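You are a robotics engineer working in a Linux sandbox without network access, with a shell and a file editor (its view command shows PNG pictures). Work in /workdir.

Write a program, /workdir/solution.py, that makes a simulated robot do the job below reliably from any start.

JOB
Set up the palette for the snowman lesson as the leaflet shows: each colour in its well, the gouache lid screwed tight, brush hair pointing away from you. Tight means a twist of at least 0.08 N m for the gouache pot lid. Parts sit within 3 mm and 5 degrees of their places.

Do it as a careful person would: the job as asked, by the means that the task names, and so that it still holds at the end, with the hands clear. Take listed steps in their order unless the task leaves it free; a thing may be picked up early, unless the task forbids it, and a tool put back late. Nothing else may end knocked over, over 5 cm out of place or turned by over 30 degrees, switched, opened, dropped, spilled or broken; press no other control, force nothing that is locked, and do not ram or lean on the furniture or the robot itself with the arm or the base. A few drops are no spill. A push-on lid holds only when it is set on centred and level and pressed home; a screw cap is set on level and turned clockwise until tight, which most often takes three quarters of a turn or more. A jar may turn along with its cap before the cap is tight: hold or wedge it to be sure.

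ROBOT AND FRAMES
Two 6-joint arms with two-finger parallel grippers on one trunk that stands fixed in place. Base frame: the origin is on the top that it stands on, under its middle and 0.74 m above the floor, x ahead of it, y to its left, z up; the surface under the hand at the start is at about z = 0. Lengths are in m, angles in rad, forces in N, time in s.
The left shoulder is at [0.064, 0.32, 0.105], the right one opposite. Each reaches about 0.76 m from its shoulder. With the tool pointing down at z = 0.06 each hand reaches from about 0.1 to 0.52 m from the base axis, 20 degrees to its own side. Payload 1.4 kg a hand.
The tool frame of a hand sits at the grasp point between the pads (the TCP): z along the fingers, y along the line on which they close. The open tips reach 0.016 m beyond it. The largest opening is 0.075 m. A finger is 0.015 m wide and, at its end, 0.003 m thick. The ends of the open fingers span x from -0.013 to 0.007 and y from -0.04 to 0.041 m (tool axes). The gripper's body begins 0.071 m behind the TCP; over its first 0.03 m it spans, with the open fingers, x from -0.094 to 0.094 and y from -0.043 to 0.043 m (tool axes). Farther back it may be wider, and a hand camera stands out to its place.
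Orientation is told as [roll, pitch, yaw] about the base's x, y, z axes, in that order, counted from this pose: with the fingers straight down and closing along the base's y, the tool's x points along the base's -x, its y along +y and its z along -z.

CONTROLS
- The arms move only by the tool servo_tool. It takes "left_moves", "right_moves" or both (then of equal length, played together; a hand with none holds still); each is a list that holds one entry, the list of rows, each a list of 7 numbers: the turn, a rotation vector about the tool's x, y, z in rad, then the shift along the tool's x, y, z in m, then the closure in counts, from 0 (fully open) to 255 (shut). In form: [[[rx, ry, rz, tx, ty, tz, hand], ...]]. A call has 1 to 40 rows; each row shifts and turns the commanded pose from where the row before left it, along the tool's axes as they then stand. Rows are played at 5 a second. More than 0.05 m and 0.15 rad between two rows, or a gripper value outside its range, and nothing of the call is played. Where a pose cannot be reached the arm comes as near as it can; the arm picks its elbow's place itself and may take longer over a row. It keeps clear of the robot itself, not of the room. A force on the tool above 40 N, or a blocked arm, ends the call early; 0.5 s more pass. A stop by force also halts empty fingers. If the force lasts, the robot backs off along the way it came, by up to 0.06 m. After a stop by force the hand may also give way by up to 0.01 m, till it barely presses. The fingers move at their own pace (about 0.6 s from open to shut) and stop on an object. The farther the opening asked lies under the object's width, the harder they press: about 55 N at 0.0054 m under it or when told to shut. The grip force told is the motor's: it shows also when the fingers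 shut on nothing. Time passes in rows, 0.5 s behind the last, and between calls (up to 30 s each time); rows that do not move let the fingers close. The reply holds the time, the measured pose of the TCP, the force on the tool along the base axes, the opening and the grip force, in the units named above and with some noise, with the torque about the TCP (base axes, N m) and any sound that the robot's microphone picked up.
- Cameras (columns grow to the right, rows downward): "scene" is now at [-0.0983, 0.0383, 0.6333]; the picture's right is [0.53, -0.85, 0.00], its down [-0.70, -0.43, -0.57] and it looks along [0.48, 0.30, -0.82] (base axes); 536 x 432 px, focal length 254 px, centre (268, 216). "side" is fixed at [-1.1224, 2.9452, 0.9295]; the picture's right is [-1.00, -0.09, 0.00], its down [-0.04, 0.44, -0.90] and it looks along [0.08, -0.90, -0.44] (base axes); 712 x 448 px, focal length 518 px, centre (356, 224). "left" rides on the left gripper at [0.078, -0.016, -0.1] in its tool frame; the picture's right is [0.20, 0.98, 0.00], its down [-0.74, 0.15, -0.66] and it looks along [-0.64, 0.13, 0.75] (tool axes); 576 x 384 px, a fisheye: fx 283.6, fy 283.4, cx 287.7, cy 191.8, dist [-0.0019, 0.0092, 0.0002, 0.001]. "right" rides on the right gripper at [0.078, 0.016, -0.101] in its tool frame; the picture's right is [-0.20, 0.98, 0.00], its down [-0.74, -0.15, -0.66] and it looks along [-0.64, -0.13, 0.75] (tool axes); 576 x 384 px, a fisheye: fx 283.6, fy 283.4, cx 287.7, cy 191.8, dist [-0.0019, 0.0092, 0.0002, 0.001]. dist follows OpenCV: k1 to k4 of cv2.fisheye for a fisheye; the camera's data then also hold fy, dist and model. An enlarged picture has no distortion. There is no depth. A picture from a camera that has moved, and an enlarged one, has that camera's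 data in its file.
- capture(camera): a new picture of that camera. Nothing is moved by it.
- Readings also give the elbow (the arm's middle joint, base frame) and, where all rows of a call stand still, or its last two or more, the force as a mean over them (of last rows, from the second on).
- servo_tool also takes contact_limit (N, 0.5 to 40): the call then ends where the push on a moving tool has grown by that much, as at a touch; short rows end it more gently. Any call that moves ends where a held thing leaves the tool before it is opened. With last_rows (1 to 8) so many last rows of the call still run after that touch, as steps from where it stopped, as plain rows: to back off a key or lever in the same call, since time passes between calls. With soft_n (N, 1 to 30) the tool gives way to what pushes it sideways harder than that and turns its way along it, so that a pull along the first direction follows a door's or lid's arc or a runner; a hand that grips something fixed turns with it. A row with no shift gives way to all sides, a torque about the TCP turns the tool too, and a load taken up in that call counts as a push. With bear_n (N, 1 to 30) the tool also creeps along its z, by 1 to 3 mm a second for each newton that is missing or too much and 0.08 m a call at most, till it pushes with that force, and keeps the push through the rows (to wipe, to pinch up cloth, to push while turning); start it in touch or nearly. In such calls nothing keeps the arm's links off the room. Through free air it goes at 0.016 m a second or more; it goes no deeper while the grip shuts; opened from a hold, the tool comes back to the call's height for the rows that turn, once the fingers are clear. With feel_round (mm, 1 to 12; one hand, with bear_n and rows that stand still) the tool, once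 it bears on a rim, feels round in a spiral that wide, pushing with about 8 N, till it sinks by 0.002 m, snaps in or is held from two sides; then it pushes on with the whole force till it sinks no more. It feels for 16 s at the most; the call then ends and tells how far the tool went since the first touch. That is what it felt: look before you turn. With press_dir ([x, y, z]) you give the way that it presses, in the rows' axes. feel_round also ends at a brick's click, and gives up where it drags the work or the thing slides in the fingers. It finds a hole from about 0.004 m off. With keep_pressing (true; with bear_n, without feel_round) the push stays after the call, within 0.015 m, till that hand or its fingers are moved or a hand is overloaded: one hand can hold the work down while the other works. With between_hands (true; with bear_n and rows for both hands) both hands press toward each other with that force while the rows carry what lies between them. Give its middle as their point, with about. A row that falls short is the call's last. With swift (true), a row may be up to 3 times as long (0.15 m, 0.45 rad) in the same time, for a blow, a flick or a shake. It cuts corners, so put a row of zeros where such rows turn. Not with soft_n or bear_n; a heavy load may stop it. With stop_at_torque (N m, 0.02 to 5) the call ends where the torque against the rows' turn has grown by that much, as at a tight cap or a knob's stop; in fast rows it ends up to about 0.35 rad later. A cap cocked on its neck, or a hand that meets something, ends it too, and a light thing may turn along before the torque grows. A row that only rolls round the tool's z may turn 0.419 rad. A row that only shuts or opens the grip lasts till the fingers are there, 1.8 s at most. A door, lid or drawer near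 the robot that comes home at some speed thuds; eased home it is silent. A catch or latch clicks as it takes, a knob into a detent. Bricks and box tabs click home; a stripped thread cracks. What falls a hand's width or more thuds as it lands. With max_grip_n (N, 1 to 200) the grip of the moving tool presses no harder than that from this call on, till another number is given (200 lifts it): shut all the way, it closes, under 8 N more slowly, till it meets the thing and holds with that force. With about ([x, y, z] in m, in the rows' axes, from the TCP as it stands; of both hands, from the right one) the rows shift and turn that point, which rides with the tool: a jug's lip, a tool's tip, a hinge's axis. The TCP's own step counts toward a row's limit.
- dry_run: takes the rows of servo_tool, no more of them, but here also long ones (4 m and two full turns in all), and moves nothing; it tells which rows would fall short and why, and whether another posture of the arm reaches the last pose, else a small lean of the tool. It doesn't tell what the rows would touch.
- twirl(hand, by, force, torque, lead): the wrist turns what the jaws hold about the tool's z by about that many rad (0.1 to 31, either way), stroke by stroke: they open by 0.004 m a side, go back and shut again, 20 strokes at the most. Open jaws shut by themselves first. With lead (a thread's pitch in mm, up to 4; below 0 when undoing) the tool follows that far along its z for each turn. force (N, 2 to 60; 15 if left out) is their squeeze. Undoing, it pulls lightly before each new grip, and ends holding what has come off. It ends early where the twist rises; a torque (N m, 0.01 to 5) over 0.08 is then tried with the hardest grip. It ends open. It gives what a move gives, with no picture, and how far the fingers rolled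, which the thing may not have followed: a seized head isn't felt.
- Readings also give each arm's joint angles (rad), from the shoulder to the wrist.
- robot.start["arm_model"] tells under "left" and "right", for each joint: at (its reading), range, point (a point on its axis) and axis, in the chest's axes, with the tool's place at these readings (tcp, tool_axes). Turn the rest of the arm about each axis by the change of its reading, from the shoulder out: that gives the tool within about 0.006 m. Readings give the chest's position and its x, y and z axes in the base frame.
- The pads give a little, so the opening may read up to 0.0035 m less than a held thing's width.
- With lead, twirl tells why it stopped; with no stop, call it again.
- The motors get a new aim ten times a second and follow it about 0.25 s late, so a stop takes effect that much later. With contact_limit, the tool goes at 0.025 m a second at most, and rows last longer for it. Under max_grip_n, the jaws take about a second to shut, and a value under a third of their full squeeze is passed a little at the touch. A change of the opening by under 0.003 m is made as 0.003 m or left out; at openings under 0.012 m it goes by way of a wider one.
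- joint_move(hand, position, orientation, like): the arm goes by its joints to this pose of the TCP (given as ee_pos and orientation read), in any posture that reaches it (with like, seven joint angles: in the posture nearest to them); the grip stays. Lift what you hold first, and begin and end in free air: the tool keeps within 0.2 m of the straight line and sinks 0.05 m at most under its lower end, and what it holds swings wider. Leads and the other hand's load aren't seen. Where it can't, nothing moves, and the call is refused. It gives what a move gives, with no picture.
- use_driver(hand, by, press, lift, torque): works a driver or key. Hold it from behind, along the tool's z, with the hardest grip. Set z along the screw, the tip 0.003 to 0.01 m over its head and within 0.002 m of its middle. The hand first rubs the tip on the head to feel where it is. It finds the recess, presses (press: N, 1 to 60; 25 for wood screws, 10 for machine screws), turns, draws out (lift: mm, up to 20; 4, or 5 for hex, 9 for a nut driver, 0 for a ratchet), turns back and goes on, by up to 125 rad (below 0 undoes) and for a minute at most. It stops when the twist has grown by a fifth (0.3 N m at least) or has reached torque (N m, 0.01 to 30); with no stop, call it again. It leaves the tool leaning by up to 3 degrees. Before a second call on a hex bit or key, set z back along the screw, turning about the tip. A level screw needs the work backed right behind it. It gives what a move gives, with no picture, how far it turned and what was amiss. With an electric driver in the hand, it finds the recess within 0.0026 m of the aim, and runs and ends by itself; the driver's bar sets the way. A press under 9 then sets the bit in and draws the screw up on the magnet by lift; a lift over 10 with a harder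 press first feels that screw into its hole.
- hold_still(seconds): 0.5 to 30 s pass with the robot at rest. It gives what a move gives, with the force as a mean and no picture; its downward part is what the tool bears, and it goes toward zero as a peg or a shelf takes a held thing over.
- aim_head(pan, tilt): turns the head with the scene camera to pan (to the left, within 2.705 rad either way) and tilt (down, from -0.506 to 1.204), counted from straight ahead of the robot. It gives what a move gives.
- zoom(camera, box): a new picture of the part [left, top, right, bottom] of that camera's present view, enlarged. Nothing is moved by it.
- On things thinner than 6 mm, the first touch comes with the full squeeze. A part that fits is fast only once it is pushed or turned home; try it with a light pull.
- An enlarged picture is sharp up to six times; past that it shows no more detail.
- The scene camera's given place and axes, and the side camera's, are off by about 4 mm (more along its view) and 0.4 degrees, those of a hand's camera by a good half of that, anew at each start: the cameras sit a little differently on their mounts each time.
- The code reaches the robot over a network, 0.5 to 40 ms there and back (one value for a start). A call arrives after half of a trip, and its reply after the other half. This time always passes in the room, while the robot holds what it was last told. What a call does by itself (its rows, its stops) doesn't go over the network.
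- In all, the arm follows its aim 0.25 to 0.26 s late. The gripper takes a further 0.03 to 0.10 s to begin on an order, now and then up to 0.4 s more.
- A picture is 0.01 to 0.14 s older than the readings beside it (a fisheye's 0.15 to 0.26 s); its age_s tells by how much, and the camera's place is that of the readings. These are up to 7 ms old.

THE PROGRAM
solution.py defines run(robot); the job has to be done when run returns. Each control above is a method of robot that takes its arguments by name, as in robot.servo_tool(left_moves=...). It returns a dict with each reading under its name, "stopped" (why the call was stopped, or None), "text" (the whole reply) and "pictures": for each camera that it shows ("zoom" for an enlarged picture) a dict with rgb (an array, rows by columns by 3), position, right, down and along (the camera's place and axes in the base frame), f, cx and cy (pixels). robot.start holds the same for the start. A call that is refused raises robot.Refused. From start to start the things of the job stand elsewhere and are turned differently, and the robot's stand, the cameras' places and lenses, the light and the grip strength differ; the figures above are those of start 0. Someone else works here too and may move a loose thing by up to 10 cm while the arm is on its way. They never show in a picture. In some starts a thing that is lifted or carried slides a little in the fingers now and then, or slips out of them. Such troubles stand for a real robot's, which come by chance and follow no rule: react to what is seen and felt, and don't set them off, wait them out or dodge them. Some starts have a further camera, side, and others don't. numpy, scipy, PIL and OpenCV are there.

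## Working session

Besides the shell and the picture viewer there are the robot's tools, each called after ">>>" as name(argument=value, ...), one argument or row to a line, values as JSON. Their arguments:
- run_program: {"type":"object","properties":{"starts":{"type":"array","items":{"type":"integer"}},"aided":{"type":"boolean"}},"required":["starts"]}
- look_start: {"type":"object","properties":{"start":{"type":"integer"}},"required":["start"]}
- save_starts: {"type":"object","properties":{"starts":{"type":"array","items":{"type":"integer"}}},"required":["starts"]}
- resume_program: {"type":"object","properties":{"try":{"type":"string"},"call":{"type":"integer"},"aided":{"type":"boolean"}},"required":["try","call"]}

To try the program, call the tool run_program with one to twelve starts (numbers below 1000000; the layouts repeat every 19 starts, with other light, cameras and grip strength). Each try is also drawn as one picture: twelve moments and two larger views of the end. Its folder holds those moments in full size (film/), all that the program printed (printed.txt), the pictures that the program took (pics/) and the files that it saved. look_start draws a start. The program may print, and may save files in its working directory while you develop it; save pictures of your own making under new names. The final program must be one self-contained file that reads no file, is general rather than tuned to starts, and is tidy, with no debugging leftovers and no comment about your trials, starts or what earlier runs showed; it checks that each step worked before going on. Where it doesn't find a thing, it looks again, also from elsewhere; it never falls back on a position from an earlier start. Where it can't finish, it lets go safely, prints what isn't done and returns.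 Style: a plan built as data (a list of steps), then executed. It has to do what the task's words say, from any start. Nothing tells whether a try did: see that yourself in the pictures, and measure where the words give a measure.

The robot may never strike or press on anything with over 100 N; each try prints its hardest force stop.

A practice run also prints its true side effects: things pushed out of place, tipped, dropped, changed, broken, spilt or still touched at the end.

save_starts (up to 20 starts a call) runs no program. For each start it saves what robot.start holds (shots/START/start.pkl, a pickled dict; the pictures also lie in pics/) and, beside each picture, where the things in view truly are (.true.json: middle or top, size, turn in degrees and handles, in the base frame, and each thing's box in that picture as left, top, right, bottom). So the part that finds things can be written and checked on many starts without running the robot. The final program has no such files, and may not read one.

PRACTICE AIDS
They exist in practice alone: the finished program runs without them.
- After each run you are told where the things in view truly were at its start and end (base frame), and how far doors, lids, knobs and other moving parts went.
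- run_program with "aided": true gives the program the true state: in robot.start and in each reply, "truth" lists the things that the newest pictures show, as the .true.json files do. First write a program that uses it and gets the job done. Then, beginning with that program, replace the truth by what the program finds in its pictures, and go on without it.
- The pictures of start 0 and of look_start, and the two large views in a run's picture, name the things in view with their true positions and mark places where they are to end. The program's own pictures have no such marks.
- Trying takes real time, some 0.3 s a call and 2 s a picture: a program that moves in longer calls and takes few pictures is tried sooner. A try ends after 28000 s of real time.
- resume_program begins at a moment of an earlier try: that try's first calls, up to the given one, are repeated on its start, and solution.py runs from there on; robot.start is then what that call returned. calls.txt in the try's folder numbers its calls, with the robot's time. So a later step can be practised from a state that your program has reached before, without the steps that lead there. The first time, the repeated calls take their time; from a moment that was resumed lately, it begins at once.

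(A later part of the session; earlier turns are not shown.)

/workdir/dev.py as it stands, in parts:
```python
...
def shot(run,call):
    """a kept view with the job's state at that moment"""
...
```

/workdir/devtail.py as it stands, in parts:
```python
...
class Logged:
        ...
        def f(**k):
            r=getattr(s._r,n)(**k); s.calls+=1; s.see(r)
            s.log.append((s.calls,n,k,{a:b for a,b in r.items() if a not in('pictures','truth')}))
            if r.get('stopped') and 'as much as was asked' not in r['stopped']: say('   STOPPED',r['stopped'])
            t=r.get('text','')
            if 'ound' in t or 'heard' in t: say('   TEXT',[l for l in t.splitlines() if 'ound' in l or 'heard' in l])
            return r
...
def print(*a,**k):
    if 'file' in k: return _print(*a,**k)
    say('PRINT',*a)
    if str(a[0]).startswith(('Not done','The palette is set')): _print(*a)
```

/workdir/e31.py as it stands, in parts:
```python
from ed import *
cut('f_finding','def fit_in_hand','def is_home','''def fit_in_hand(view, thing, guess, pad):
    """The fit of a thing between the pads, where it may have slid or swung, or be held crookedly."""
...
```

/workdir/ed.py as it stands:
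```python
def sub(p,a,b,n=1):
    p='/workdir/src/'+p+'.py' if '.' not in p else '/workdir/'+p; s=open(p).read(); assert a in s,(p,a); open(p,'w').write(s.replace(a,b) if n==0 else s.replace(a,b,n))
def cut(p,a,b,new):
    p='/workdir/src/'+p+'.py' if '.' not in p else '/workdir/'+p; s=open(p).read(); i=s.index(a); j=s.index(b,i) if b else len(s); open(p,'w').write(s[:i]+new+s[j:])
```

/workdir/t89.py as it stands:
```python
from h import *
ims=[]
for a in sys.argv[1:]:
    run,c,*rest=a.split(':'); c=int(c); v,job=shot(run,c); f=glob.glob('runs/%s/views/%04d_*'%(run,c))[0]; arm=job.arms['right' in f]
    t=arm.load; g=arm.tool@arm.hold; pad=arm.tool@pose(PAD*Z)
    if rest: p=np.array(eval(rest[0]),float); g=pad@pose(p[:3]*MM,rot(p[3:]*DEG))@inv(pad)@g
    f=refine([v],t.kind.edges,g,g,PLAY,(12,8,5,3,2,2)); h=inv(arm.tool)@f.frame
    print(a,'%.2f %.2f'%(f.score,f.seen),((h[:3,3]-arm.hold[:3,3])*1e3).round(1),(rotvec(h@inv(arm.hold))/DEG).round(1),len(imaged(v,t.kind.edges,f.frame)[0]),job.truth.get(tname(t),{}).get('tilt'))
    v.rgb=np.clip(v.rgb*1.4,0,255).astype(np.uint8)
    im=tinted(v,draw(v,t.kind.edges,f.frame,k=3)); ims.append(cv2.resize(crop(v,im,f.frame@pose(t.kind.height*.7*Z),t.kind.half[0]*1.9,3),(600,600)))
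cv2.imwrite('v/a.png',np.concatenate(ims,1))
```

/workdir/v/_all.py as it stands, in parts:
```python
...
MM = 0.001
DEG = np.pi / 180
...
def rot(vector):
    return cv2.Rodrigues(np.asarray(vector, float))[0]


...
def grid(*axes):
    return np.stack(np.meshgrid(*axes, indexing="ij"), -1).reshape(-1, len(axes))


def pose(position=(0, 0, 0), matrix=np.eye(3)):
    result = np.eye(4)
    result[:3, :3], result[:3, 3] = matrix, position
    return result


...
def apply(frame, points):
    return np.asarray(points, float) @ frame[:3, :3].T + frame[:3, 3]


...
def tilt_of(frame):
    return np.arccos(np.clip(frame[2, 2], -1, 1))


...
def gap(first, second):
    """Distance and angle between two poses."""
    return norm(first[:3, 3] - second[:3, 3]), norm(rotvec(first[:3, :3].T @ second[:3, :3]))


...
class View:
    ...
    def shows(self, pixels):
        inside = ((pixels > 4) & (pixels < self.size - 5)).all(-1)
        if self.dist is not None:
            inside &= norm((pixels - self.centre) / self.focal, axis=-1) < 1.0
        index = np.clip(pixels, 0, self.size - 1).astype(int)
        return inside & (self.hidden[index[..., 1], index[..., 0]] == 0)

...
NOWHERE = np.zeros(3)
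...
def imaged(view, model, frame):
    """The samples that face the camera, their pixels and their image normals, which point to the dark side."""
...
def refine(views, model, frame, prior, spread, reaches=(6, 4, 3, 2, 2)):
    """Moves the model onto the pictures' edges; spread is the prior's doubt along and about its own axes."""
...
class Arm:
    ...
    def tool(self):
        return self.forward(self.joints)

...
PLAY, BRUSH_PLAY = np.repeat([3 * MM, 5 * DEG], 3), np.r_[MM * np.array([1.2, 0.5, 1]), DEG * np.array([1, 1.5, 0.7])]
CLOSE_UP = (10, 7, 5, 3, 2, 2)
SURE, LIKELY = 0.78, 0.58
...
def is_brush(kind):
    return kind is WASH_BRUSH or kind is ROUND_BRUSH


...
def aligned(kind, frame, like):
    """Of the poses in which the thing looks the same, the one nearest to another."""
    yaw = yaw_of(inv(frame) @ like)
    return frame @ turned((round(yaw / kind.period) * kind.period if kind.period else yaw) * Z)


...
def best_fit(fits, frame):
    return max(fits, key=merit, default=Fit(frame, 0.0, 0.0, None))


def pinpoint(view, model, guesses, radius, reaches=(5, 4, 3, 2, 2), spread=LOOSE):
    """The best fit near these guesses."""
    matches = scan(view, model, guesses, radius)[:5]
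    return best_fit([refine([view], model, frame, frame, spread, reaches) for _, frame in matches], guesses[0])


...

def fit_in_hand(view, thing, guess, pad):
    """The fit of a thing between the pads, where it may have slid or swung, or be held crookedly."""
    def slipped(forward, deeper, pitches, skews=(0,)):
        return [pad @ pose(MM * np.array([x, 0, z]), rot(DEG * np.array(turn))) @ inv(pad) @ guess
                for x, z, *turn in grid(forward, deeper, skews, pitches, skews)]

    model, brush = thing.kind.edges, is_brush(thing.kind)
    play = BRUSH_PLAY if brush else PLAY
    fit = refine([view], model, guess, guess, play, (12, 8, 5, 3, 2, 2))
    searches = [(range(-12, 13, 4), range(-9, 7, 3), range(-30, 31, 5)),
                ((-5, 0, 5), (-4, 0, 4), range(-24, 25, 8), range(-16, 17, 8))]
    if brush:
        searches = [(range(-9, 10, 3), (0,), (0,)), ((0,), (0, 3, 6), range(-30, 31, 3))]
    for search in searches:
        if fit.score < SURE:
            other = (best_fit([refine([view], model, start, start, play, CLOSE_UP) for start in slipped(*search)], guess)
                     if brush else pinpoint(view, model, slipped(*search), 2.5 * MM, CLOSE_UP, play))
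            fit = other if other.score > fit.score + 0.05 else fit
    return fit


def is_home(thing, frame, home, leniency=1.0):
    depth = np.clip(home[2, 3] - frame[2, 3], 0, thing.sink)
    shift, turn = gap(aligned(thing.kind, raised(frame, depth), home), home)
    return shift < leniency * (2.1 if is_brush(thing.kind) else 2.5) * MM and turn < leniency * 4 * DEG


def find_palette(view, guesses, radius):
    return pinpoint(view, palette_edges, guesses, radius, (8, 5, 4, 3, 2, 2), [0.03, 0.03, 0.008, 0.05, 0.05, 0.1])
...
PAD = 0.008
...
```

View /workdir/v/a.png

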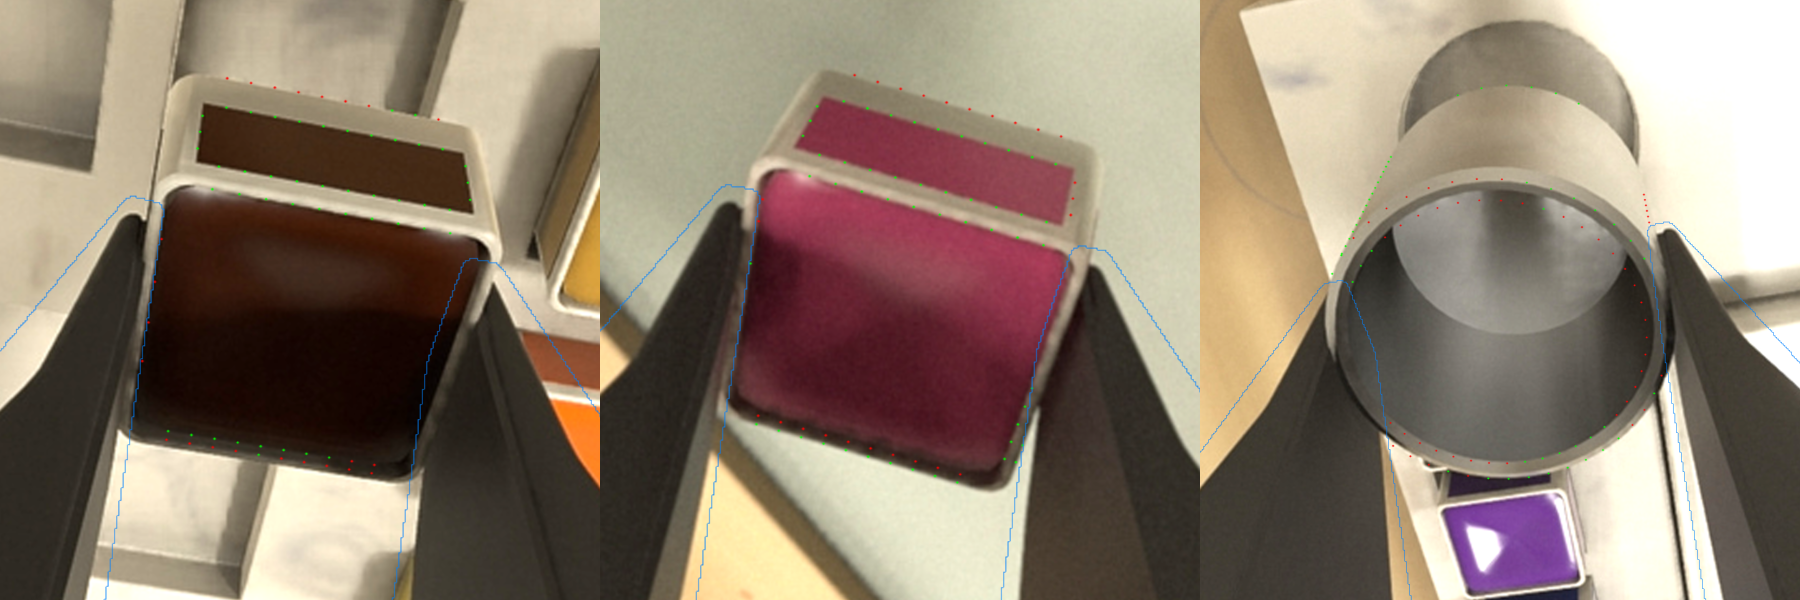

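```bash
cd /workdir && cat > t90.py <<'E'
from h import *
rng=np.random.default_rng(0); out=[]
for run in sorted(glob.glob('runs/02[03]_*')):
    run=run[5:]
    for l in open('runs/%s/trace.txt'%run):
        m=re.match(r'\[(\d+) .*\] load ([\d.]+)/',l)
        if not m or float(m[2])>0.75: continue
        c=int(m[1]); v,job=shot(run,c); arm=job.arms['right' in glob.glob('runs/%s/views/%04d_*'%(run,c))[0]]; t=arm.load
        if is_brush(t.kind): continue
        g=arm.tool@arm.hold; pad=arm.tool@pose(PAD*Z); f=fit_in_hand(v,t,g,pad)
        if f.score>SURE: continue
        base=refine([v],t.kind.edges,g,g,PLAY,(12,8,5,3,2,2))
        def around(F,starts,reaches): return best_fit([refine([v],t.kind.edges,s,s,PLAY,reaches) for s in (pad@pose(MM*np.array(p[:3]),rot(DEG*np.array(p[3:])))@inv(pad)@F for p in starts)],F)
        b=around(base.frame,rng.normal(size=(60,6))*[1.5,.7,1.5,2,3,2],(4,3,2,2))
        p=around(base.frame,[(x,0,z,0,w,0) for x,z,w in grid((-1.5,0,1.5),(-1.5,0,1.5),(-3,3))],(4,3,2,2))
        d=lambda a,b:norm(apply(aligned(t.kind,a.frame,b.frame),t.skin)-apply(b.frame,t.skin),axis=1).max()*1e3
        out.append((base.score,f.score,p.score,b.score,d(f,b),d(p,b),d(base,b)))
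        if d(f,b)>1.2: print(run[4:],c,t.name[:8],'base %.2f now %.2f polish %.2f best %.2f | dist now %.1f polish %.1f base %.1f'%out[-1],flush=True)
print(len(out),np.mean(out,0).round(2),np.median(out,0).round(2))
E
export OMP_NUM_THREADS=1; time python t90.py
```

```text
start0 271 gouache  base 0.65 now 0.65 polish 0.76 best 0.77 | dist now 1.7 polish 0.2 base 1.7
start0 291 rose pan base 0.52 now 0.59 polish 0.60 best 0.66 | dist now 12.6 polish 4.7 base 5.2
start0 293 rose pan base 0.60 now 0.60 polish 0.64 best 0.64 | dist now 5.3 polish 8.2 base 5.3
start1 101 ochre pa base 0.73 now 0.73 polish 0.73 best 0.74 | dist now 3.2 polish 0.3 base 3.2
start1 262 rose pan base 0.68 now 0.68 polish 0.69 best 0.70 | dist now 2.7 polish 0.3 base 2.7
start11 86 orange p base 0.52 now 0.57 polish 0.63 best 0.62 | dist now 7.3 polish 3.3 base 1.8
start11 88 orange p base 0.52 now 0.60 polish 0.55 best 0.59 | dist now 12.2 polish 3.3 base 5.6
start11 90 orange p base 0.63 now 0.63 polish 0.65 best 0.64 | dist now 2.1 polish 2.2 base 2.1
start11 126 ochre pa base 0.63 now 0.63 polish 0.63 best 0.64 | dist now 5.7 polish 5.5 base 5.7
start11 198 cobalt p base 0.71 now 0.71 polish 0.72 best 0.75 | dist now 3.2 polish 2.4 base 3.2
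start11 200 cobalt p base 0.60 now 0.60 polish 0.63 best 0.72 | dist now 2.2 polish 2.4 base 2.2
start14 51 lemon pa base 0.23 now 0.71 polish 0.28 best 0.33 | dist now 6.2 polish 6.9 base 5.4
start14 53 lemon pa base 0.71 now 0.71 polish 0.81 best 0.81 | dist now 2.3 polish 0.7 base 2.3
start14 446 gouache  base 0.10 now 0.72 polish 0.18 best 0.21 | dist now 20.4 polish 4.8 base 7.0
start14 448 gouache  base 0.43 now 0.71 polish 0.61 best 0.69 | dist now 3.7 polish 2.3 base 1.8
start14 483 dipper base 0.24 now 0.54 polish 0.26 best 0.44 | dist now 1.8 polish 5.9 base 3.5
start15 34 leaf gre base 0.67 now 0.67 polish 0.72 best 0.75 | dist now 4.2 polish 1.8 base 4.2
start15 36 leaf gre base 0.65 now 0.65 polish 0.73 best 0.78 | dist now 3.6 polish 3.2 base 3.6
start15 264 sienna p base 0.76 now 0.76 polish 0.79 best 0.81 | dist now 1.5 polish 2.9 base 1.5
start15 270 sienna p base 0.68 now 0.74 polish 0.70 best 0.70 | dist now 10.2 polish 0.5 base 3.3
start15 377 mixing d base 0.62 now 0.62 polish 0.63 best 0.63 | dist now 3.2 polish 0.2 base 3.2
start3 82 orange p base 0.74 now 0.74 polish 0.74 best 0.74 | dist now 3.2 polish 3.3 base 3.2
start3 120 turquois base 0.76 now 0.76 polish 0.80 best 0.82 | dist now 2.2 polish 1.5 base 2.2
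start3 289 sienna p base 0.46 now 0.64 polish 0.73 best 0.73 | dist now 5.1 polish 0.2 base 1.3
start3 329 rose pan base 0.65 now 0.75 polish 0.75 best 0.75 | dist now 4.5 polish 4.4 base 3.7
start7 254 rose pan base 0.46 now 0.67 polish 0.61 best 0.60 | dist now 8.4 polish 0.1 base 1.1
start7 256 rose pan base 0.54 now 0.71 polish 0.57 best 0.60 | dist now 5.8 polish 2.6 base 3.2
start7 260 rose pan base 0.59 now 0.75 polish 0.60 best 0.61 | dist now 7.5 polish 0.5 base 1.0
start7 267 rose pan base 0.65 now 0.76 polish 0.66 best 0.67 | dist now 6.9 polish 1.6 base 1.8
start7 269 rose pan base 0.65 now 0.78 polish 0.65 best 0.70 | dist now 5.8 polish 2.1 base 2.2
start7 276 rose pan base 0.62 now 0.76 polish 0.63 best 0.75 | dist now 4.4 polish 2.3 base 4.5
start7 283 rose pan base 0.70 now 0.70 polish 0.78 best 0.79 | dist now 1.5 polish 4.2 base 1.5
start8 160 turquois base 0.75 now 0.75 polish 0.79 best 0.81 | dist now 3.6 polish 1.2 base 3.6
start8 176 turquois base 0.69 now 0.69 polish 0.71 best 0.71 | dist now 3.1 polish 0.3 base 3.1
start8 580 black pa base 0.56 now 0.62 polish 0.72 best 0.72 | dist now 5.2 polish 1.4 base 3.9
start59 254 grey pan base 0.58 now 0.69 polish 0.71 best 0.70 | dist now 1.4 polish 0.6 base 1.9
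start59 384 mixing d base 0.69 now 0.69 polish 0.70 best 0.69 | dist now 1.3 polish 0.2 base 1.3
start59 388 mixing d base 0.62 now 0.62 polish 0.63 best 0.64 | dist now 1.7 polish 0.7 base 1.7
start61 76 lemon pa base 0.49 now 0.70 polish 0.53 best 0.58 | dist now 12.5 polish 3.0 base 3.1
start61 78 lemon pa base 0.46 now 0.62 polish 0.53 best 0.69 | dist now 3.4 polish 1.7 base 3.3
start61 176 cobalt p base 0.17 now 0.62 polish 0.23 best 0.23 | dist now 20.0 polish 7.5 base 4.7
start61 315 mixing d base 0.67 now 0.67 polish 0.67 best 0.69 | dist now 4.1 polish 4.3 base 4.1
start62 284 red pan base 0.72 now 0.72 polish 0.74 best 0.74 | dist now 3.8 polish 4.0 base 3.8
start63 170 ochre pa base 0.69 now 0.69 polish 0.71 best 0.72 | dist now 1.4 polish 3.0 base 1.4
start63 299 red pan base 0.69 now 0.69 polish 0.73 best 0.73 | dist now 3.1 polish 0.1 base 3.1
start63 373 mixing d base 0.51 now 0.64 polish 0.64 best 0.64 | dist now 2.1 polish 0.0 base 10.0
start66 323 mixing d base 0.68 now 0.68 polish 0.69 best 0.69 | dist now 1.6 polish 0.1 base 1.6
start67 140 ochre pa base 0.56 now 0.75 polish 0.61 best 0.67 | dist now 6.9 polish 5.3 base 6.7
start67 148 ochre pa base 0.70 now 0.70 polish 0.72 best 0.72 | dist now 1.2 polish 0.6 base 1.2
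start67 420 dipper base 0.48 now 0.48 polish 0.77 best 0.77 | dist now 2.6 polish 0.1 base 2.6
start67 424 dipper base 0.53 now 0.53 polish 0.71 best 0.71 | dist now 3.8 polish 0.0 base 3.8
start69 283 rose pan base 0.72 now 0.72 polish 0.72 best 0.72 | dist now 2.3 polish 2.9 base 2.3
start69 319 black pa base 0.51 now 0.76 polish 0.73 best 0.73 | dist now 12.3 polish 0.0 base 1.4
start70 926 rose pan base 0.70 now 0.70 polish 0.73 best 0.73 | dist now 1.3 polish 0.1 base 1.3
148 [0.65 0.69 0.68 0.69 2.02 1.19 1.57] [0.68 0.71 0.7  0.71 0.46 0.42 0.7 ]
real	3m18.172s
user	3m16.747s
sys	0m2.355s
```

```bash
cd /workdir && cat > e32.py <<'E'
from ed import *
cut('f_finding','def fit_in_hand','def is_home','''def fit_in_hand(view, thing, guess, pad):
    """The fit of a thing between the pads, where it may have slid or swung, or be held crookedly."""
    model, brush = thing.kind.edges, is_brush(thing.kind)
    play = BRUSH_PLAY if brush else PLAY

    def slipped(frame, forward, deeper, pitches, skews=(0,)):
        return [pad @ pose(MM * np.array([x, 0, z]), rot(DEG * np.array(turn))) @ inv(pad) @ frame
                for x, z, *turn in grid(forward, deeper, skews, pitches, skews)]

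    def best_from(starts, reaches):
        return best_fit([refine([view], model, start, start, play, reaches) for start in starts], guess)

    def polished(fit):
        if brush or fit.score > SURE:
            return fit
        other = best_from(slipped(fit.frame, (-1.5, 0, 1.5), (-1.5, 0, 1.5), (-3, 3)), (4, 3, 2, 2))
        return other if other.score > fit.score + 0.025 else fit

    fit = polished(best_from([guess], (12, 8, 5, 3, 2, 2)))
    for slips in BRUSH_SLIPS if brush else SLIPS:
        if fit.score < SURE:
            starts = slipped(guess, *slips)
            other = polished(best_from(starts, CLOSE_UP) if brush else pinpoint(view, model, starts, 2.5 * MM, CLOSE_UP, play))
            fit = other if other.score > fit.score + 0.04 + 0.12 * gap(other.frame, fit.frame)[1] else fit
    return fit


''')
sub('f_finding','''CLOSE_UP =''','''# How a thing may have slipped between the pads: forward and deeper in mm; pitched and askew in degrees.
SLIPS = [(range(-12, 13, 4), range(-9, 7, 3), range(-30, 31, 5)),
         ((-5, 0, 5), (-4, 0, 4), range(-24, 25, 8), range(-16, 17, 8))]
BRUSH_SLIPS = [(range(-9, 10, 3), (0,), (0,)), ((0,), (0, 3, 6), range(-30, 31, 3))]
CLOSE_UP =''')
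E
python e32.py; cat > t91.py <<'E'
from h import *
out=[]
for run in sorted(glob.glob('runs/02[03]_*')):
    run=run[5:]
    for l in open('runs/%s/trace.txt'%run):
        m=re.match(r'\[(\d+) .*\] load ([\d.]+)/.*axes\) (\[.*?\]) (\[.*?\])',l)
        if not m: continue
        oldturn=norm(np.array(m[4][1:-1].split(),float))
        if float(m[2])>0.72 and oldturn<6: continue
        c=int(m[1]); v,job=shot(run,c); arm=job.arms['right' in glob.glob('runs/%s/views/%04d_*'%(run,c))[0]]; t=arm.load
        if is_brush(t.kind): continue
        g=arm.tool@arm.hold; f=fit_in_hand(v,t,g,arm.tool@pose(PAD*Z)); F=aligned(t.kind,f.frame,g); h=inv(arm.tool)@F
        tr=re.search(r'tilt (\d+)',l); 
        if not tr: continue
        old=rot(np.array(m[4][1:-1].split(),float)*DEG)@arm.hold[:3,:3]; told=tilt_of(arm.tool@pose(NOWHERE,old))/DEG; tn=tilt_of(F)/DEG; tt=float(tr[1])
        out.append((abs(told-tt),abs(tn-tt)))
        if max(out[-1])>4.5: print(run[4:],c,t.name[:8],'%.2f'%f.score,'tilt true %.0f old %.0f new %.0f'%(tt,told,tn),'w %.1f'%(arm.opening*1e3),flush=True)
print(len(out),np.mean(out,0).round(2),(np.array(out)>4.5).sum(0))
E
export OMP_NUM_THREADS=1; time python t91.py
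```

```text
start0 291 rose pan 0.60 tilt true 0 old 7 new 4 w 34.8
start0 293 rose pan 0.69 tilt true 8 old 2 new 6 w 34.8
start1 281 black pa 0.82 tilt true 84 old 78 new 74 w 34.2
start11 86 orange p 0.63 tilt true 1 old 9 new 1 w 33.2
start11 88 orange p 0.55 tilt true 0 old 10 new 7 w 33.2
start11 90 orange p 0.63 tilt true 9 old 0 new 0 w 33.2
start15 34 leaf gre 0.72 tilt true 14 old 8 new 11 w 35.2
start15 36 leaf gre 0.73 tilt true 11 old 1 new 5 w 35.2
start15 262 sienna p 0.70 tilt true 0 old 27 new 1 w 33.2
start15 264 sienna p 0.79 tilt true 0 old 25 new 21 w 33.2
start15 270 sienna p 0.79 tilt true 1 old 1 new 27 w 33.2
start15 319 rose pan 0.80 tilt true 16 old 1 new 13 w 35.2
start15 321 rose pan 0.78 tilt true 17 old 2 new 16 w 35.2
start7 254 rose pan 0.61 tilt true 21 old 4 new 6 w 35.6
start7 256 rose pan 0.82 tilt true 17 old 1 new 17 w 35.2
start7 260 rose pan 0.84 tilt true 16 old 1 new 16 w 35.2
start7 267 rose pan 0.81 tilt true 15 old 4 new 16 w 35.2
start7 269 rose pan 0.83 tilt true 13 old 2 new 13 w 35.2
start7 276 rose pan 0.76 tilt true 11 old 2 new 11 w 35.2
start7 283 rose pan 0.78 tilt true 9 old 3 new 9 w 35.2
start8 158 turquois 0.88 tilt true 22 old 17 new 20 w 35.0
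start61 76 lemon pa 0.70 tilt true 1 old 19 new 21 w 35.3
start61 78 lemon pa 0.62 tilt true 17 old 1 new 1 w 35.3
start61 176 cobalt p 0.62 tilt true 13 old 29 new 29 w 33.4
start67 140 ochre pa 0.75 tilt true 11 old 1 new 11 w 34.6
start67 144 ochre pa 0.68 tilt true 11 old 5 new 7 w 34.6
119 [3.12 1.93] [25 10]
real	1m46.686s
user	1m46.396s
sys	0m1.388s
```

```bash
cd /workdir && sed -i 's/^    f=refine(\[v\],t.kind.edges,g,g,PLAY,(12,8,5,3,2,2));/    f=refine([v],t.kind.edges,g,g,PLAY,(12,8,5,3,2,2)) if rest else fit_in_hand(v,t,g,pad);/' t89.py && export OMP_NUM_THREADS=1; python t89.py 020_start15:270 023_start61:78 023_start61:176
```

```text
020_start15:270 0.79 0.60 [-3.5 -0.2 -2.8] [  0.1 -27.2   0.6] 70 1
023_start61:78 0.62 0.96 [-1.5  1.9  0.9] [ 0.4 -1.  -0.2] 70 17
023_start61:176 0.62 0.77 [-19.1  -0.4   5.6] [  0.4 -29.2   3.2] 60 13
```

View /workdir/v/a.png

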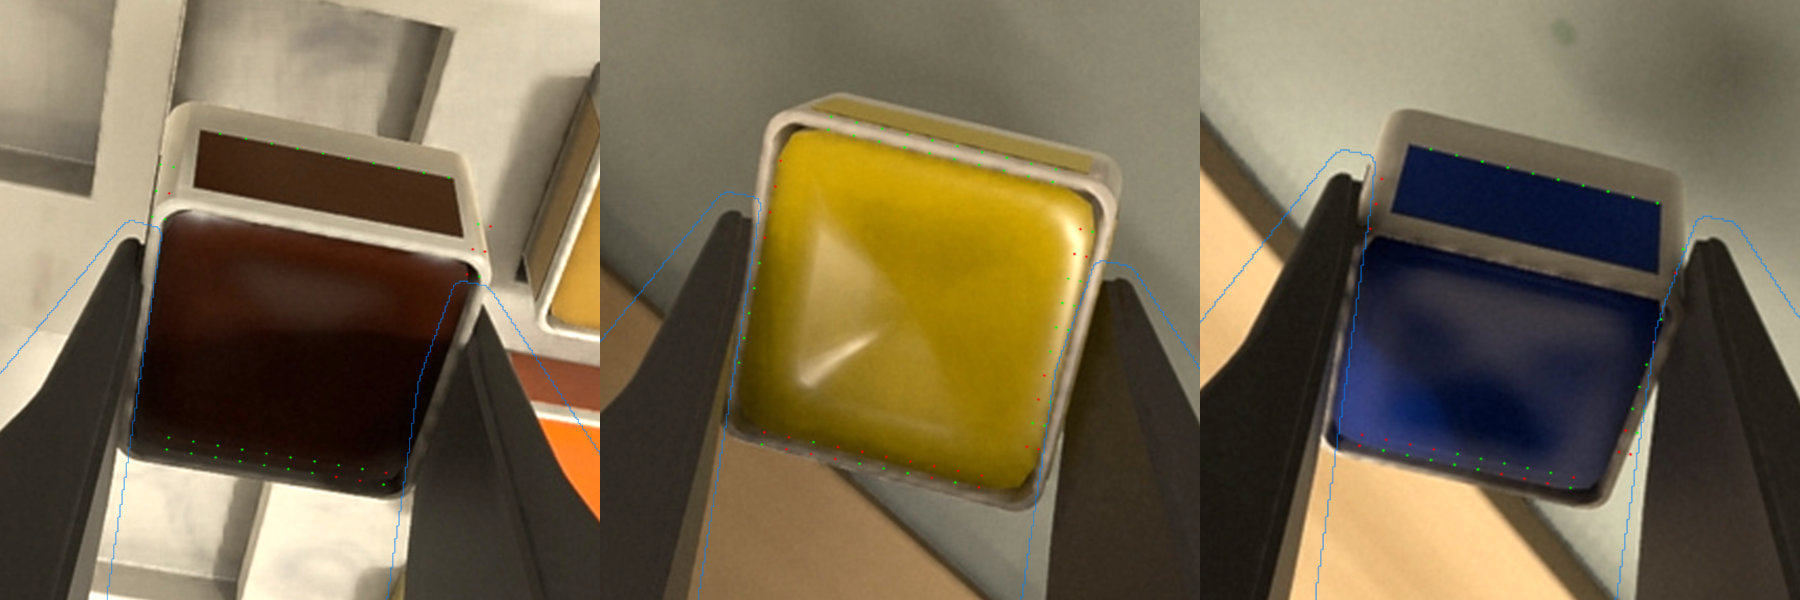

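```bash
cd /workdir && cat > e33.py <<'E'
from ed import *
sub('f_finding','''    def polished(fit):''','''    def support(fit):
        """Of two poses that fit about as well, the one that explains more edges is the likelier."""
        shown, expected = (view.shows(imaged(view, model, frame)[1]).sum() + 1 for frame in (fit.frame, guess))
        return (fit.score - 0.35) * shown / expected - 0.1 * gap(fit.frame, guess)[1]

    def polished(fit):''')
sub('f_finding','''            fit = other if other.score > fit.score + 0.04 + 0.12 * gap(other.frame, fit.frame)[1] else fit''','''            fit = other if support(other) > support(fit) + 0.04 else fit''')
sub('f_finding','''SLIPS = [(range(-12, 13, 4), range(-9, 7, 3), range(-30, 31, 5)),
         ((-5, 0, 5), (-4, 0, 4), range(-24, 25, 8), range(-16, 17, 8))]''','''SLIPS = [(range(-12, 13, 4), range(-9, 7, 3), range(-10, 31, 5)),
         ((-5, 0, 5), (-4, 0, 4), range(-8, 17, 8), range(-16, 17, 8)),
         (range(-12, 13, 4), range(-9, 7, 3), range(-30, -14, 5))]''')
E
python e33.py; export OMP_NUM_THREADS=1; time python t91.py | awk '{ if ($0 ~ /tilt true/) { split($0,a,"tilt true "); split(a[2],b," "); d=b[1]-b[5]; if (d>4||d<-4) print } else print }'
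```

```text
start11 126 ochre pa 0.68 tilt true 1 old 0 new 11 w 33.6
start15 34 leaf gre 0.69 tilt true 14 old 8 new 19 w 35.2
start15 36 leaf gre 0.73 tilt true 11 old 1 new 5 w 35.2
start15 264 sienna p 0.79 tilt true 0 old 25 new 21 w 33.2
start61 76 lemon pa 0.76 tilt true 1 old 19 new 15 w 35.3
start61 78 lemon pa 0.66 tilt true 17 old 1 new 7 w 35.3
start67 163 turquois 0.66 tilt true 1 old 1 new 9 w 33.1
119 [3.12 1.29] [25  7]
real	1m47.745s
user	1m47.048s
sys	0m1.667s
```

```bash
cd /workdir && export OMP_NUM_THREADS=1; python t89.py 020_start11:126 023_start67:163 023_start61:76
```

```text
020_start11:126 0.68 0.96 [ 2.  -0.4  3.7] [-0.  11.4 -0.4] 46 1
023_start67:163 0.66 0.61 [  3.4   0.3 -11.7] [-0.5 -9.7 -0.4] 106 1
023_start61:76 0.76 0.77 [-1.6 -1.   3.4] [-3.8 -5.9  0.9] 70 1
```

View /workdir/v/a.png

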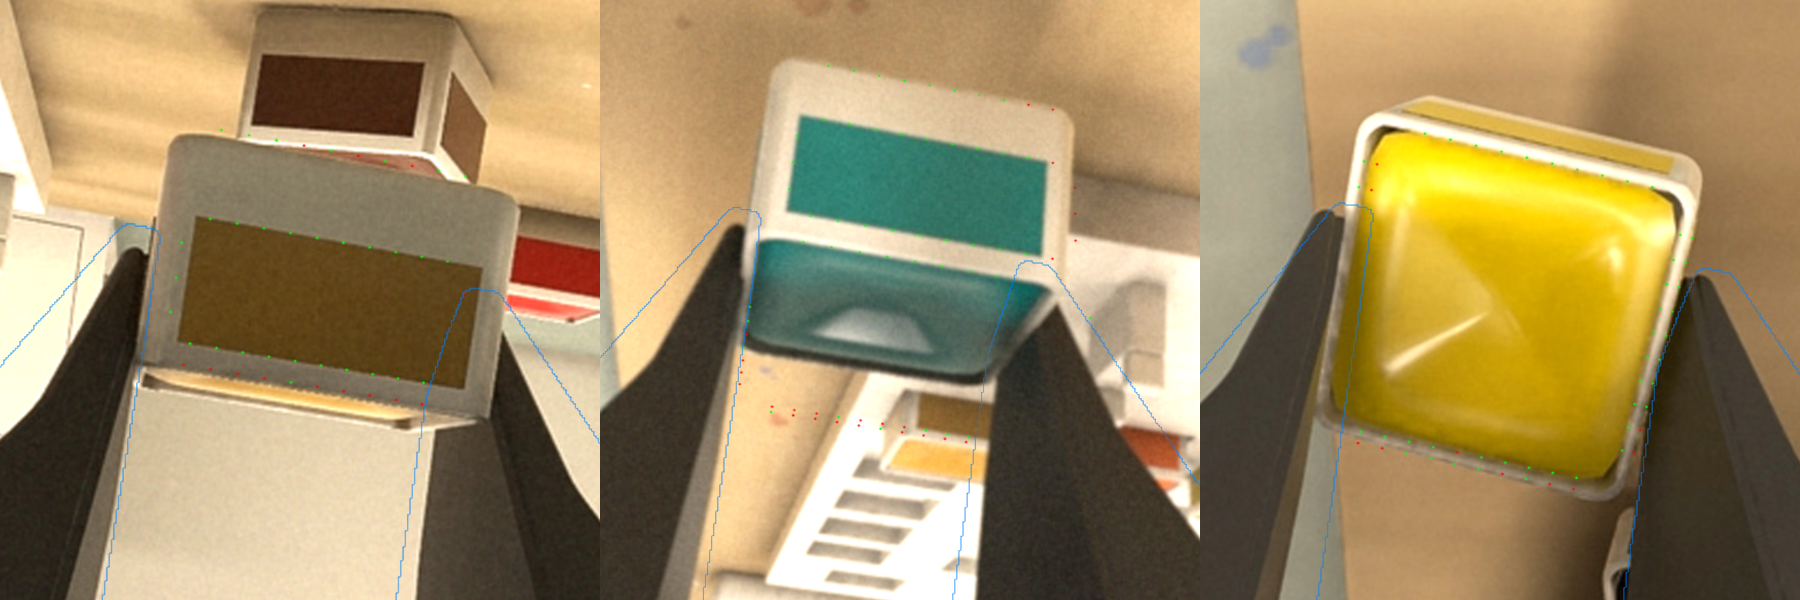

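```bash
cd /workdir && cat > e34.py <<'E'
from ed import *
sub('f_finding','''        """Of two poses that fit about as well, the one that explains more edges is the likelier."""
''','''        """A pose counts for less if it explains fewer edges than the expected one, or lies far from it."""
''')
sub('f_finding','''(fit.score - 0.35) * shown / expected - 0.1 * gap(fit.frame, guess)[1]''','''(fit.score - 0.35) * min(shown / expected, 1) - np.dot(gap(fit.frame, guess), (4, 0.1))''')
E
python e34.py; export OMP_NUM_THREADS=1; time python t91.py | awk '{ if ($0 ~ /tilt true/) { split($0,a,"tilt true "); split(a[2],b," "); d=b[1]-b[5]; if (d>4||d<-4) print } else print }'; python t87.py "round brush" | tail -1
```

```text
start11 88 orange p 0.60 tilt true 0 old 10 new 19 w 33.2
start11 90 orange p 0.63 tilt true 9 old 0 new 0 w 33.2
start15 36 leaf gre 0.73 tilt true 11 old 1 new 5 w 35.2
start15 264 sienna p 0.79 tilt true 0 old 25 new 21 w 33.2
start15 266 sienna p 0.77 tilt true 25 old 26 new 1 w 33.2
start7 254 rose pan 0.61 tilt true 21 old 4 new 6 w 35.6
start61 76 lemon pa 0.76 tilt true 1 old 19 new 15 w 35.3
start61 78 lemon pa 0.62 tilt true 17 old 1 new 1 w 35.3
119 [3.12 1.73] [25  8]
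[1.8 0.7 1.3 0.9 1.3] [1.4 1.1 1.  1.  1.2]
real	1m50.196s
user	1m49.599s
sys	0m1.672s
```

```bash
cd /workdir && export OMP_NUM_THREADS=1 && python build.py dev && wc -l solution.py src/*.py && cat build.py && cat devtail.py
```

```text
2319 lines
  2319 solution.py
   104 src/a_geometry.py
   247 src/b_vision.py
   184 src/c_shapes.py
   307 src/d_arm.py
   150 src/e_desk.py
   258 src/f_finding.py
    75 src/g_motion.py
   241 src/h_grasps.py
   621 src/i_job.py
  4506 total
"""build.py [dev]: writes solution.py"""
import sys,glob
src=''.join(open(f).read() for f in sorted(glob.glob('/workdir/src/*.py')))
if len(sys.argv)>1: src+='\n\n'+open('/workdir/devtail.py').read()+'\n'+(open(sys.argv[1]).read() if sys.argv[1]!='dev' else '')
open('/workdir/solution.py','w').write(src)
compile(src,'solution.py','exec'); print(len(src.splitlines()),'lines')
# ======== development only
import pickle,time,traceback,sys,os
np.set_printoptions(suppress=True,linewidth=200)
class Dev:
    robot=None; job=None; fits=[]; t0=time.time(); lines=open('trace.txt','w'); shots=0
def say(*a):
    print('[%d %.0fs %.0f]'%(Dev.robot.calls,Dev.robot.clock,time.time()-Dev.t0),*a,file=Dev.lines,flush=True)
class Logged:
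    def __init__(s,robot,calls=0):
        s._r=robot; s.start=robot.start; s.Refused=robot.Refused; s.calls=calls; s.clock=0; s.truth={}; s.log=[]; s.see(robot.start)
    def see(s,r):
        s.clock=r.get('clock',s.clock)
        for x in r.get('truth') or []: s.truth[x['name']]=x
    def __getattr__(s,n):
        def f(**k):
            r=getattr(s._r,n)(**k); s.calls+=1; s.see(r)
            s.log.append((s.calls,n,k,{a:b for a,b in r.items() if a not in('pictures','truth')}))
            if r.get('stopped') and 'as much as was asked' not in r['stopped']: say('   STOPPED',r['stopped'])
            t=r.get('text','')
            if 'ound' in t or 'heard' in t: say('   TEXT',[l for l in t.splitlines() if 'ound' in l or 'heard' in l])
            return r
        return f
def six(F): return '(%s | %s)'%(' '.join('%.1f'%(v*1e3) for v in F[:3,3]),' '.join('%.1f'%(v/DEG) for v in rotvec(F)))
TRUE_NAMES={'round brush':'crimson sable brush','wash brush':'teal wash brush','gouache pot':'square gouache pot','dipper':'steel dipper'}
def true_of(thing):
    return Dev.robot.truth.get(TRUE_NAMES.get(thing.name,thing.name.replace(' pan',' paint pan')))
def true_text(thing):
    x=true_of(thing)
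    if not x: return ''
    off=round((Dev.job.desk.origin[1,3]-.285)/.05)*.05
    c=np.array(x.get('centre',x.get('middle',(0,0,0))))-[.35,.285+off,PALETTE_TOP]-middle_of(thing.kind,thing.home)
    return 'TRUE rel home %s yaw %s tilt %s'%((c*1e3).round(1),x.get('yaw'),x.get('tilt'))
def true_err(thing):
    x=true_of(thing)
    if not x: return ''
    off=round((Dev.job.desk.origin[1,3]-.285)/.05)*.05
    return 'ERR %s'%((apply(inv(Dev.job.desk.origin),thing.middle)-(np.array(x['centre'])-[.35,.285+off,PALETTE_TOP]))*1e3).round(1)
_aligned=aligned
def aligned(*a):
    Dev.fit=Dev.last; return _aligned(*a)
def keep(view,tag,**data):
    Dev.shots+=1
    d=dict(view.__dict__); d['image']=None; d['spread']={}; d['rgb']=cv2.imencode('.jpg',view.rgb,[1,97,cv2.IMWRITE_JPEG_SAMPLING_FACTOR,cv2.IMWRITE_JPEG_SAMPLING_FACTOR_444])[1]; d['hidden']=cv2.imencode('.png',view.hidden)[1]
    os.makedirs('views',exist_ok=True)
    pickle.dump(dict(view=d,state=state(Dev.job),truth=dict(Dev.robot.truth),**data),open('views/%04d_%s.pkl'%(Dev.robot.calls,tag),'wb'))
ARM_KEYS='trail mishaps errors footing sightings closure hold aim reading opening joints mount_error stated_mount white reply'.split()
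def state(job):
    return dict(arms=[{**{k:getattr(a,k) for k in ARM_KEYS if k!='reply'},'load':a.load and a.load.name} for a in job.arms],
        things={n:dict(frame=t.frame,placed=t.placed,doubtful=t.doubtful,refuted=list(t.refuted),missed=list(t.missed),approaches=t.approaches) for n,t in job.things.items()},
        desk=job.desk and (job.desk.origin,job.desk.palette),head_error=job.head_error,white=job.white,calls=Dev.robot.calls)
def restore(job,st):
    for a,d in zip(job.arms,st['arms']): a.__dict__.update(d); a.load=d['load'] and job.things[d['load']]
    for n,d in st['things'].items(): job.things[n].__dict__.update(d)
    job.desk=Desk(st['desk'][0],list(job.things.values()),job.arms); job.desk.palette=st['desk'][1]; job.head_error=st['head_error']; job.white=st['white']
def checkpoint(tag):
    os.makedirs('states',exist_ok=True)
    pickle.dump(state(Dev.job),open('states/%04d.pkl'%Dev.robot.calls,'wb')); say('CHECKPOINT',tag)
def begin(robot,resume=None):
    """resume: (run folder, call)"""
    Dev.robot=R=Logged(robot)
    if resume:
        base=resume[0]
        R.start=pickle.load(open('/workdir/runs/%s/start.pkl'%base,'rb'))
    pickle.dump(dict(R.start),open('start.pkl','wb'))
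    Dev.job=job=Job(R)
    if resume:
        restore(job,pickle.load(open('/workdir/runs/%s/states/%04d.pkl'%resume,'rb')))
        R.calls=resume[1]; job.head=View(R.capture(camera='scene')['pictures']['scene'])
    return job
def finish():
    pickle.dump(Dev.robot.log,open('log.pkl','wb'))
def wrap_method(cls,name,after=None,before=None):
    f=getattr(cls,name)
    def g(s,*a,**k):
        if before: before(s,*a,**k)
        try: r=f(s,*a,**k)
        except Trouble as e:
            if not hasattr(e,'told'): e.told=1; say('TROUBLE in',name,':',e)
            raise
        if after: after(r,s,*a,**k)
        return r
    setattr(cls,name,g)
_refine=refine
def refine(*a,**k):
    f=_refine(*a,**k); Dev.last=f; return f
_best=best_fit
def best_fit(*a):
    f=_best(*a); Dev.last=f; return f
wrap_method(Arm,'look',lambda r,s,*a:keep(r,s.side+('_zoom' if a else '_wide')))
wrap_method(Job,'head_view',lambda r,s,*a:keep(r,'head'))
wrap_method(Arm,'find_fingers',lambda r,s:say('fingers',s.side,r,'%.2f'%Dev.last.score,six(s.mount_error)))
wrap_method(Arm,'learn',lambda r,s,seen,c,p:say('learn',s.side,(s.errors*np.r_[[1/DEG]*8,[1e3]*3]).round(1),'res',six(inv(p)@s.tool@seen)))
wrap_method(Job,'palette_in',lambda r,s,*a,**k:say('palette %.2f seen %.2f'%(r.score,r.seen),six(inv(s.desk.palette)@r.frame)))
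def _ex_before(s,arm,t): Dev.before=t.frame
wrap_method(Job,'examine',lambda r,s,arm,t:say('examine',t.name,'moved',((t.middle-middle_of(t.kind,Dev.before))*1e3).round(1),'%.1f deg'%(gap(t.frame,Dev.before)[1]/DEG),'tilt %.1f'%(tilt_of(t.frame)/DEG),'z %.1f'%(t.frame[2,3]*1e3),'score %.2f'%Dev.fit.score,true_err(t)),_ex_before)
def _il_before(s,arm): Dev.before=arm.hold
wrap_method(Job,'inspect_load',lambda r,s,arm:say('load %.2f/%.2f'%(Dev.last.score,Dev.last.seen),'change (tool axes)',((arm.hold[:3,3]-Dev.before[:3,3])*1e3).round(1),(rotvec(arm.hold@inv(Dev.before))/DEG).round(1),'y %.1f'%(apply(arm.hold,arm.load.kind.pinch)[1]*1e3),'w %.1f'%(arm.opening*1e3),true_text(arm.load)),_il_before)
def _slide(r,s,*frames,**k):
    frame=frames[-1]
    if k.get('speed',.5)>.3: return
    e=s.tool@inv(frame); say('   miss',((s.tool[:3,3]-frame[:3,3])*1e3).round(1),(rotvec(e)/DEG).round(1),'F',s.reply[s.side+'_contact_force'],'STOP' if r else '',true_text(s.load) if s.load else '')
wrap_method(Arm,'slide',_slide)
def _tr(r,s,*a):
    sl=lambda x:np.arccos(np.clip(-x.tool[2,2],-1,1))/DEG
    say('plan',s.thing.name,r and '%s cost %.1f slant %.0f/%.0f open %.0f home %s skew %.0f to %s'%(r.arm.side,r.cost,sl(r.pick),sl(r.put),r.pick.opening*1e3,r.home,gap(r.pick.tool,r.pick.frame@r.grip)[1]/DEG,six(r.put.frame)))
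wrap_method(Planner,'next_transfer',_tr)
wrap_method(Job,'pick',lambda _,s,t,r:say('picked',t.name,'w %.1f'%(r.arm.opening*1e3),r.arm.reply[r.arm.side+'_gripper_force']))
wrap_method(Job,'confirm',lambda r,s,arm,t:say('CONFIRMED' if r else 'NOT CONFIRMED',t.name,'%.2f'%Dev.last.score,six(inv(s.desk.palette@t.home)@aligned(t.kind,t.frame,s.desk.palette@t.home)),true_text(t)))
wrap_method(Job,'survey',lambda r,s,*a,**k:say('surveyed; missing',[t.name for t in s.desk.things if t.frame is None],'doubtful',[t.name for t in s.desk.lying() if t.doubtful],'tilted',[(t.name,round(tilt_of(t.frame)/DEG)) for t in s.desk.lying() if tilt_of(t.frame)>.15]))
wrap_method(Job,'check_palette',lambda r,s:say('head palette %.2f'%Dev.last.score,six(s.desk.palette)))
for _n in('travel','rest','insert','line_up','release','calibrate','place','advance','take_aim','carry','find','grasp','stroke'): wrap_method(Job,_n)
wrap_method(Job,'turn_lid',lambda r,s,arm,a:say('turn_lid %.2f %s'%r,'F',arm.reply[arm.side+'_contact_force'],'M',arm.reply[arm.side+'_moment'],'w %.1f'%(arm.opening*1e3),'tool',six(inv(s.desk.palette@arm.load.home)@arm.tool@arm.hold),true_text(s.things['gouache pot'])))
wrap_method(Job,'unload',None,lambda s,arm:say('UNLOAD',arm.load.name))
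wrap_method(Job,'review',lambda r,s:say('REVIEW undone',[t.name for t in s.desk.things if not t.placed]))
def _co(r,s,step):
    say('STEP',step.words,'done' if r else 'FAILED')
    if s.desk and Dev.robot.calls>getattr(Dev,'at',0): checkpoint(step.words); Dev.at=Dev.robot.calls
wrap_method(Job,'carry_out',_co)
_run,_Job=run,Job
def run(robot):
    job=begin(robot,globals().get('RESUME')); Job.__init__=lambda s,r:(s.__dict__.update(job.__dict__),setattr(Dev,'job',s))[1]
    try: _run(job.robot)
    except Exception: say('CRASH',traceback.format_exc()); _print('CRASH',traceback.format_exc().splitlines()[-1])
    say('END'); finish()
_print=print
def print(*a,**k):
    if 'file' in k: return _print(*a,**k)
    say('PRINT',*a)
    if str(a[0]).startswith(('Not done','The palette is set')): _print(*a)
```

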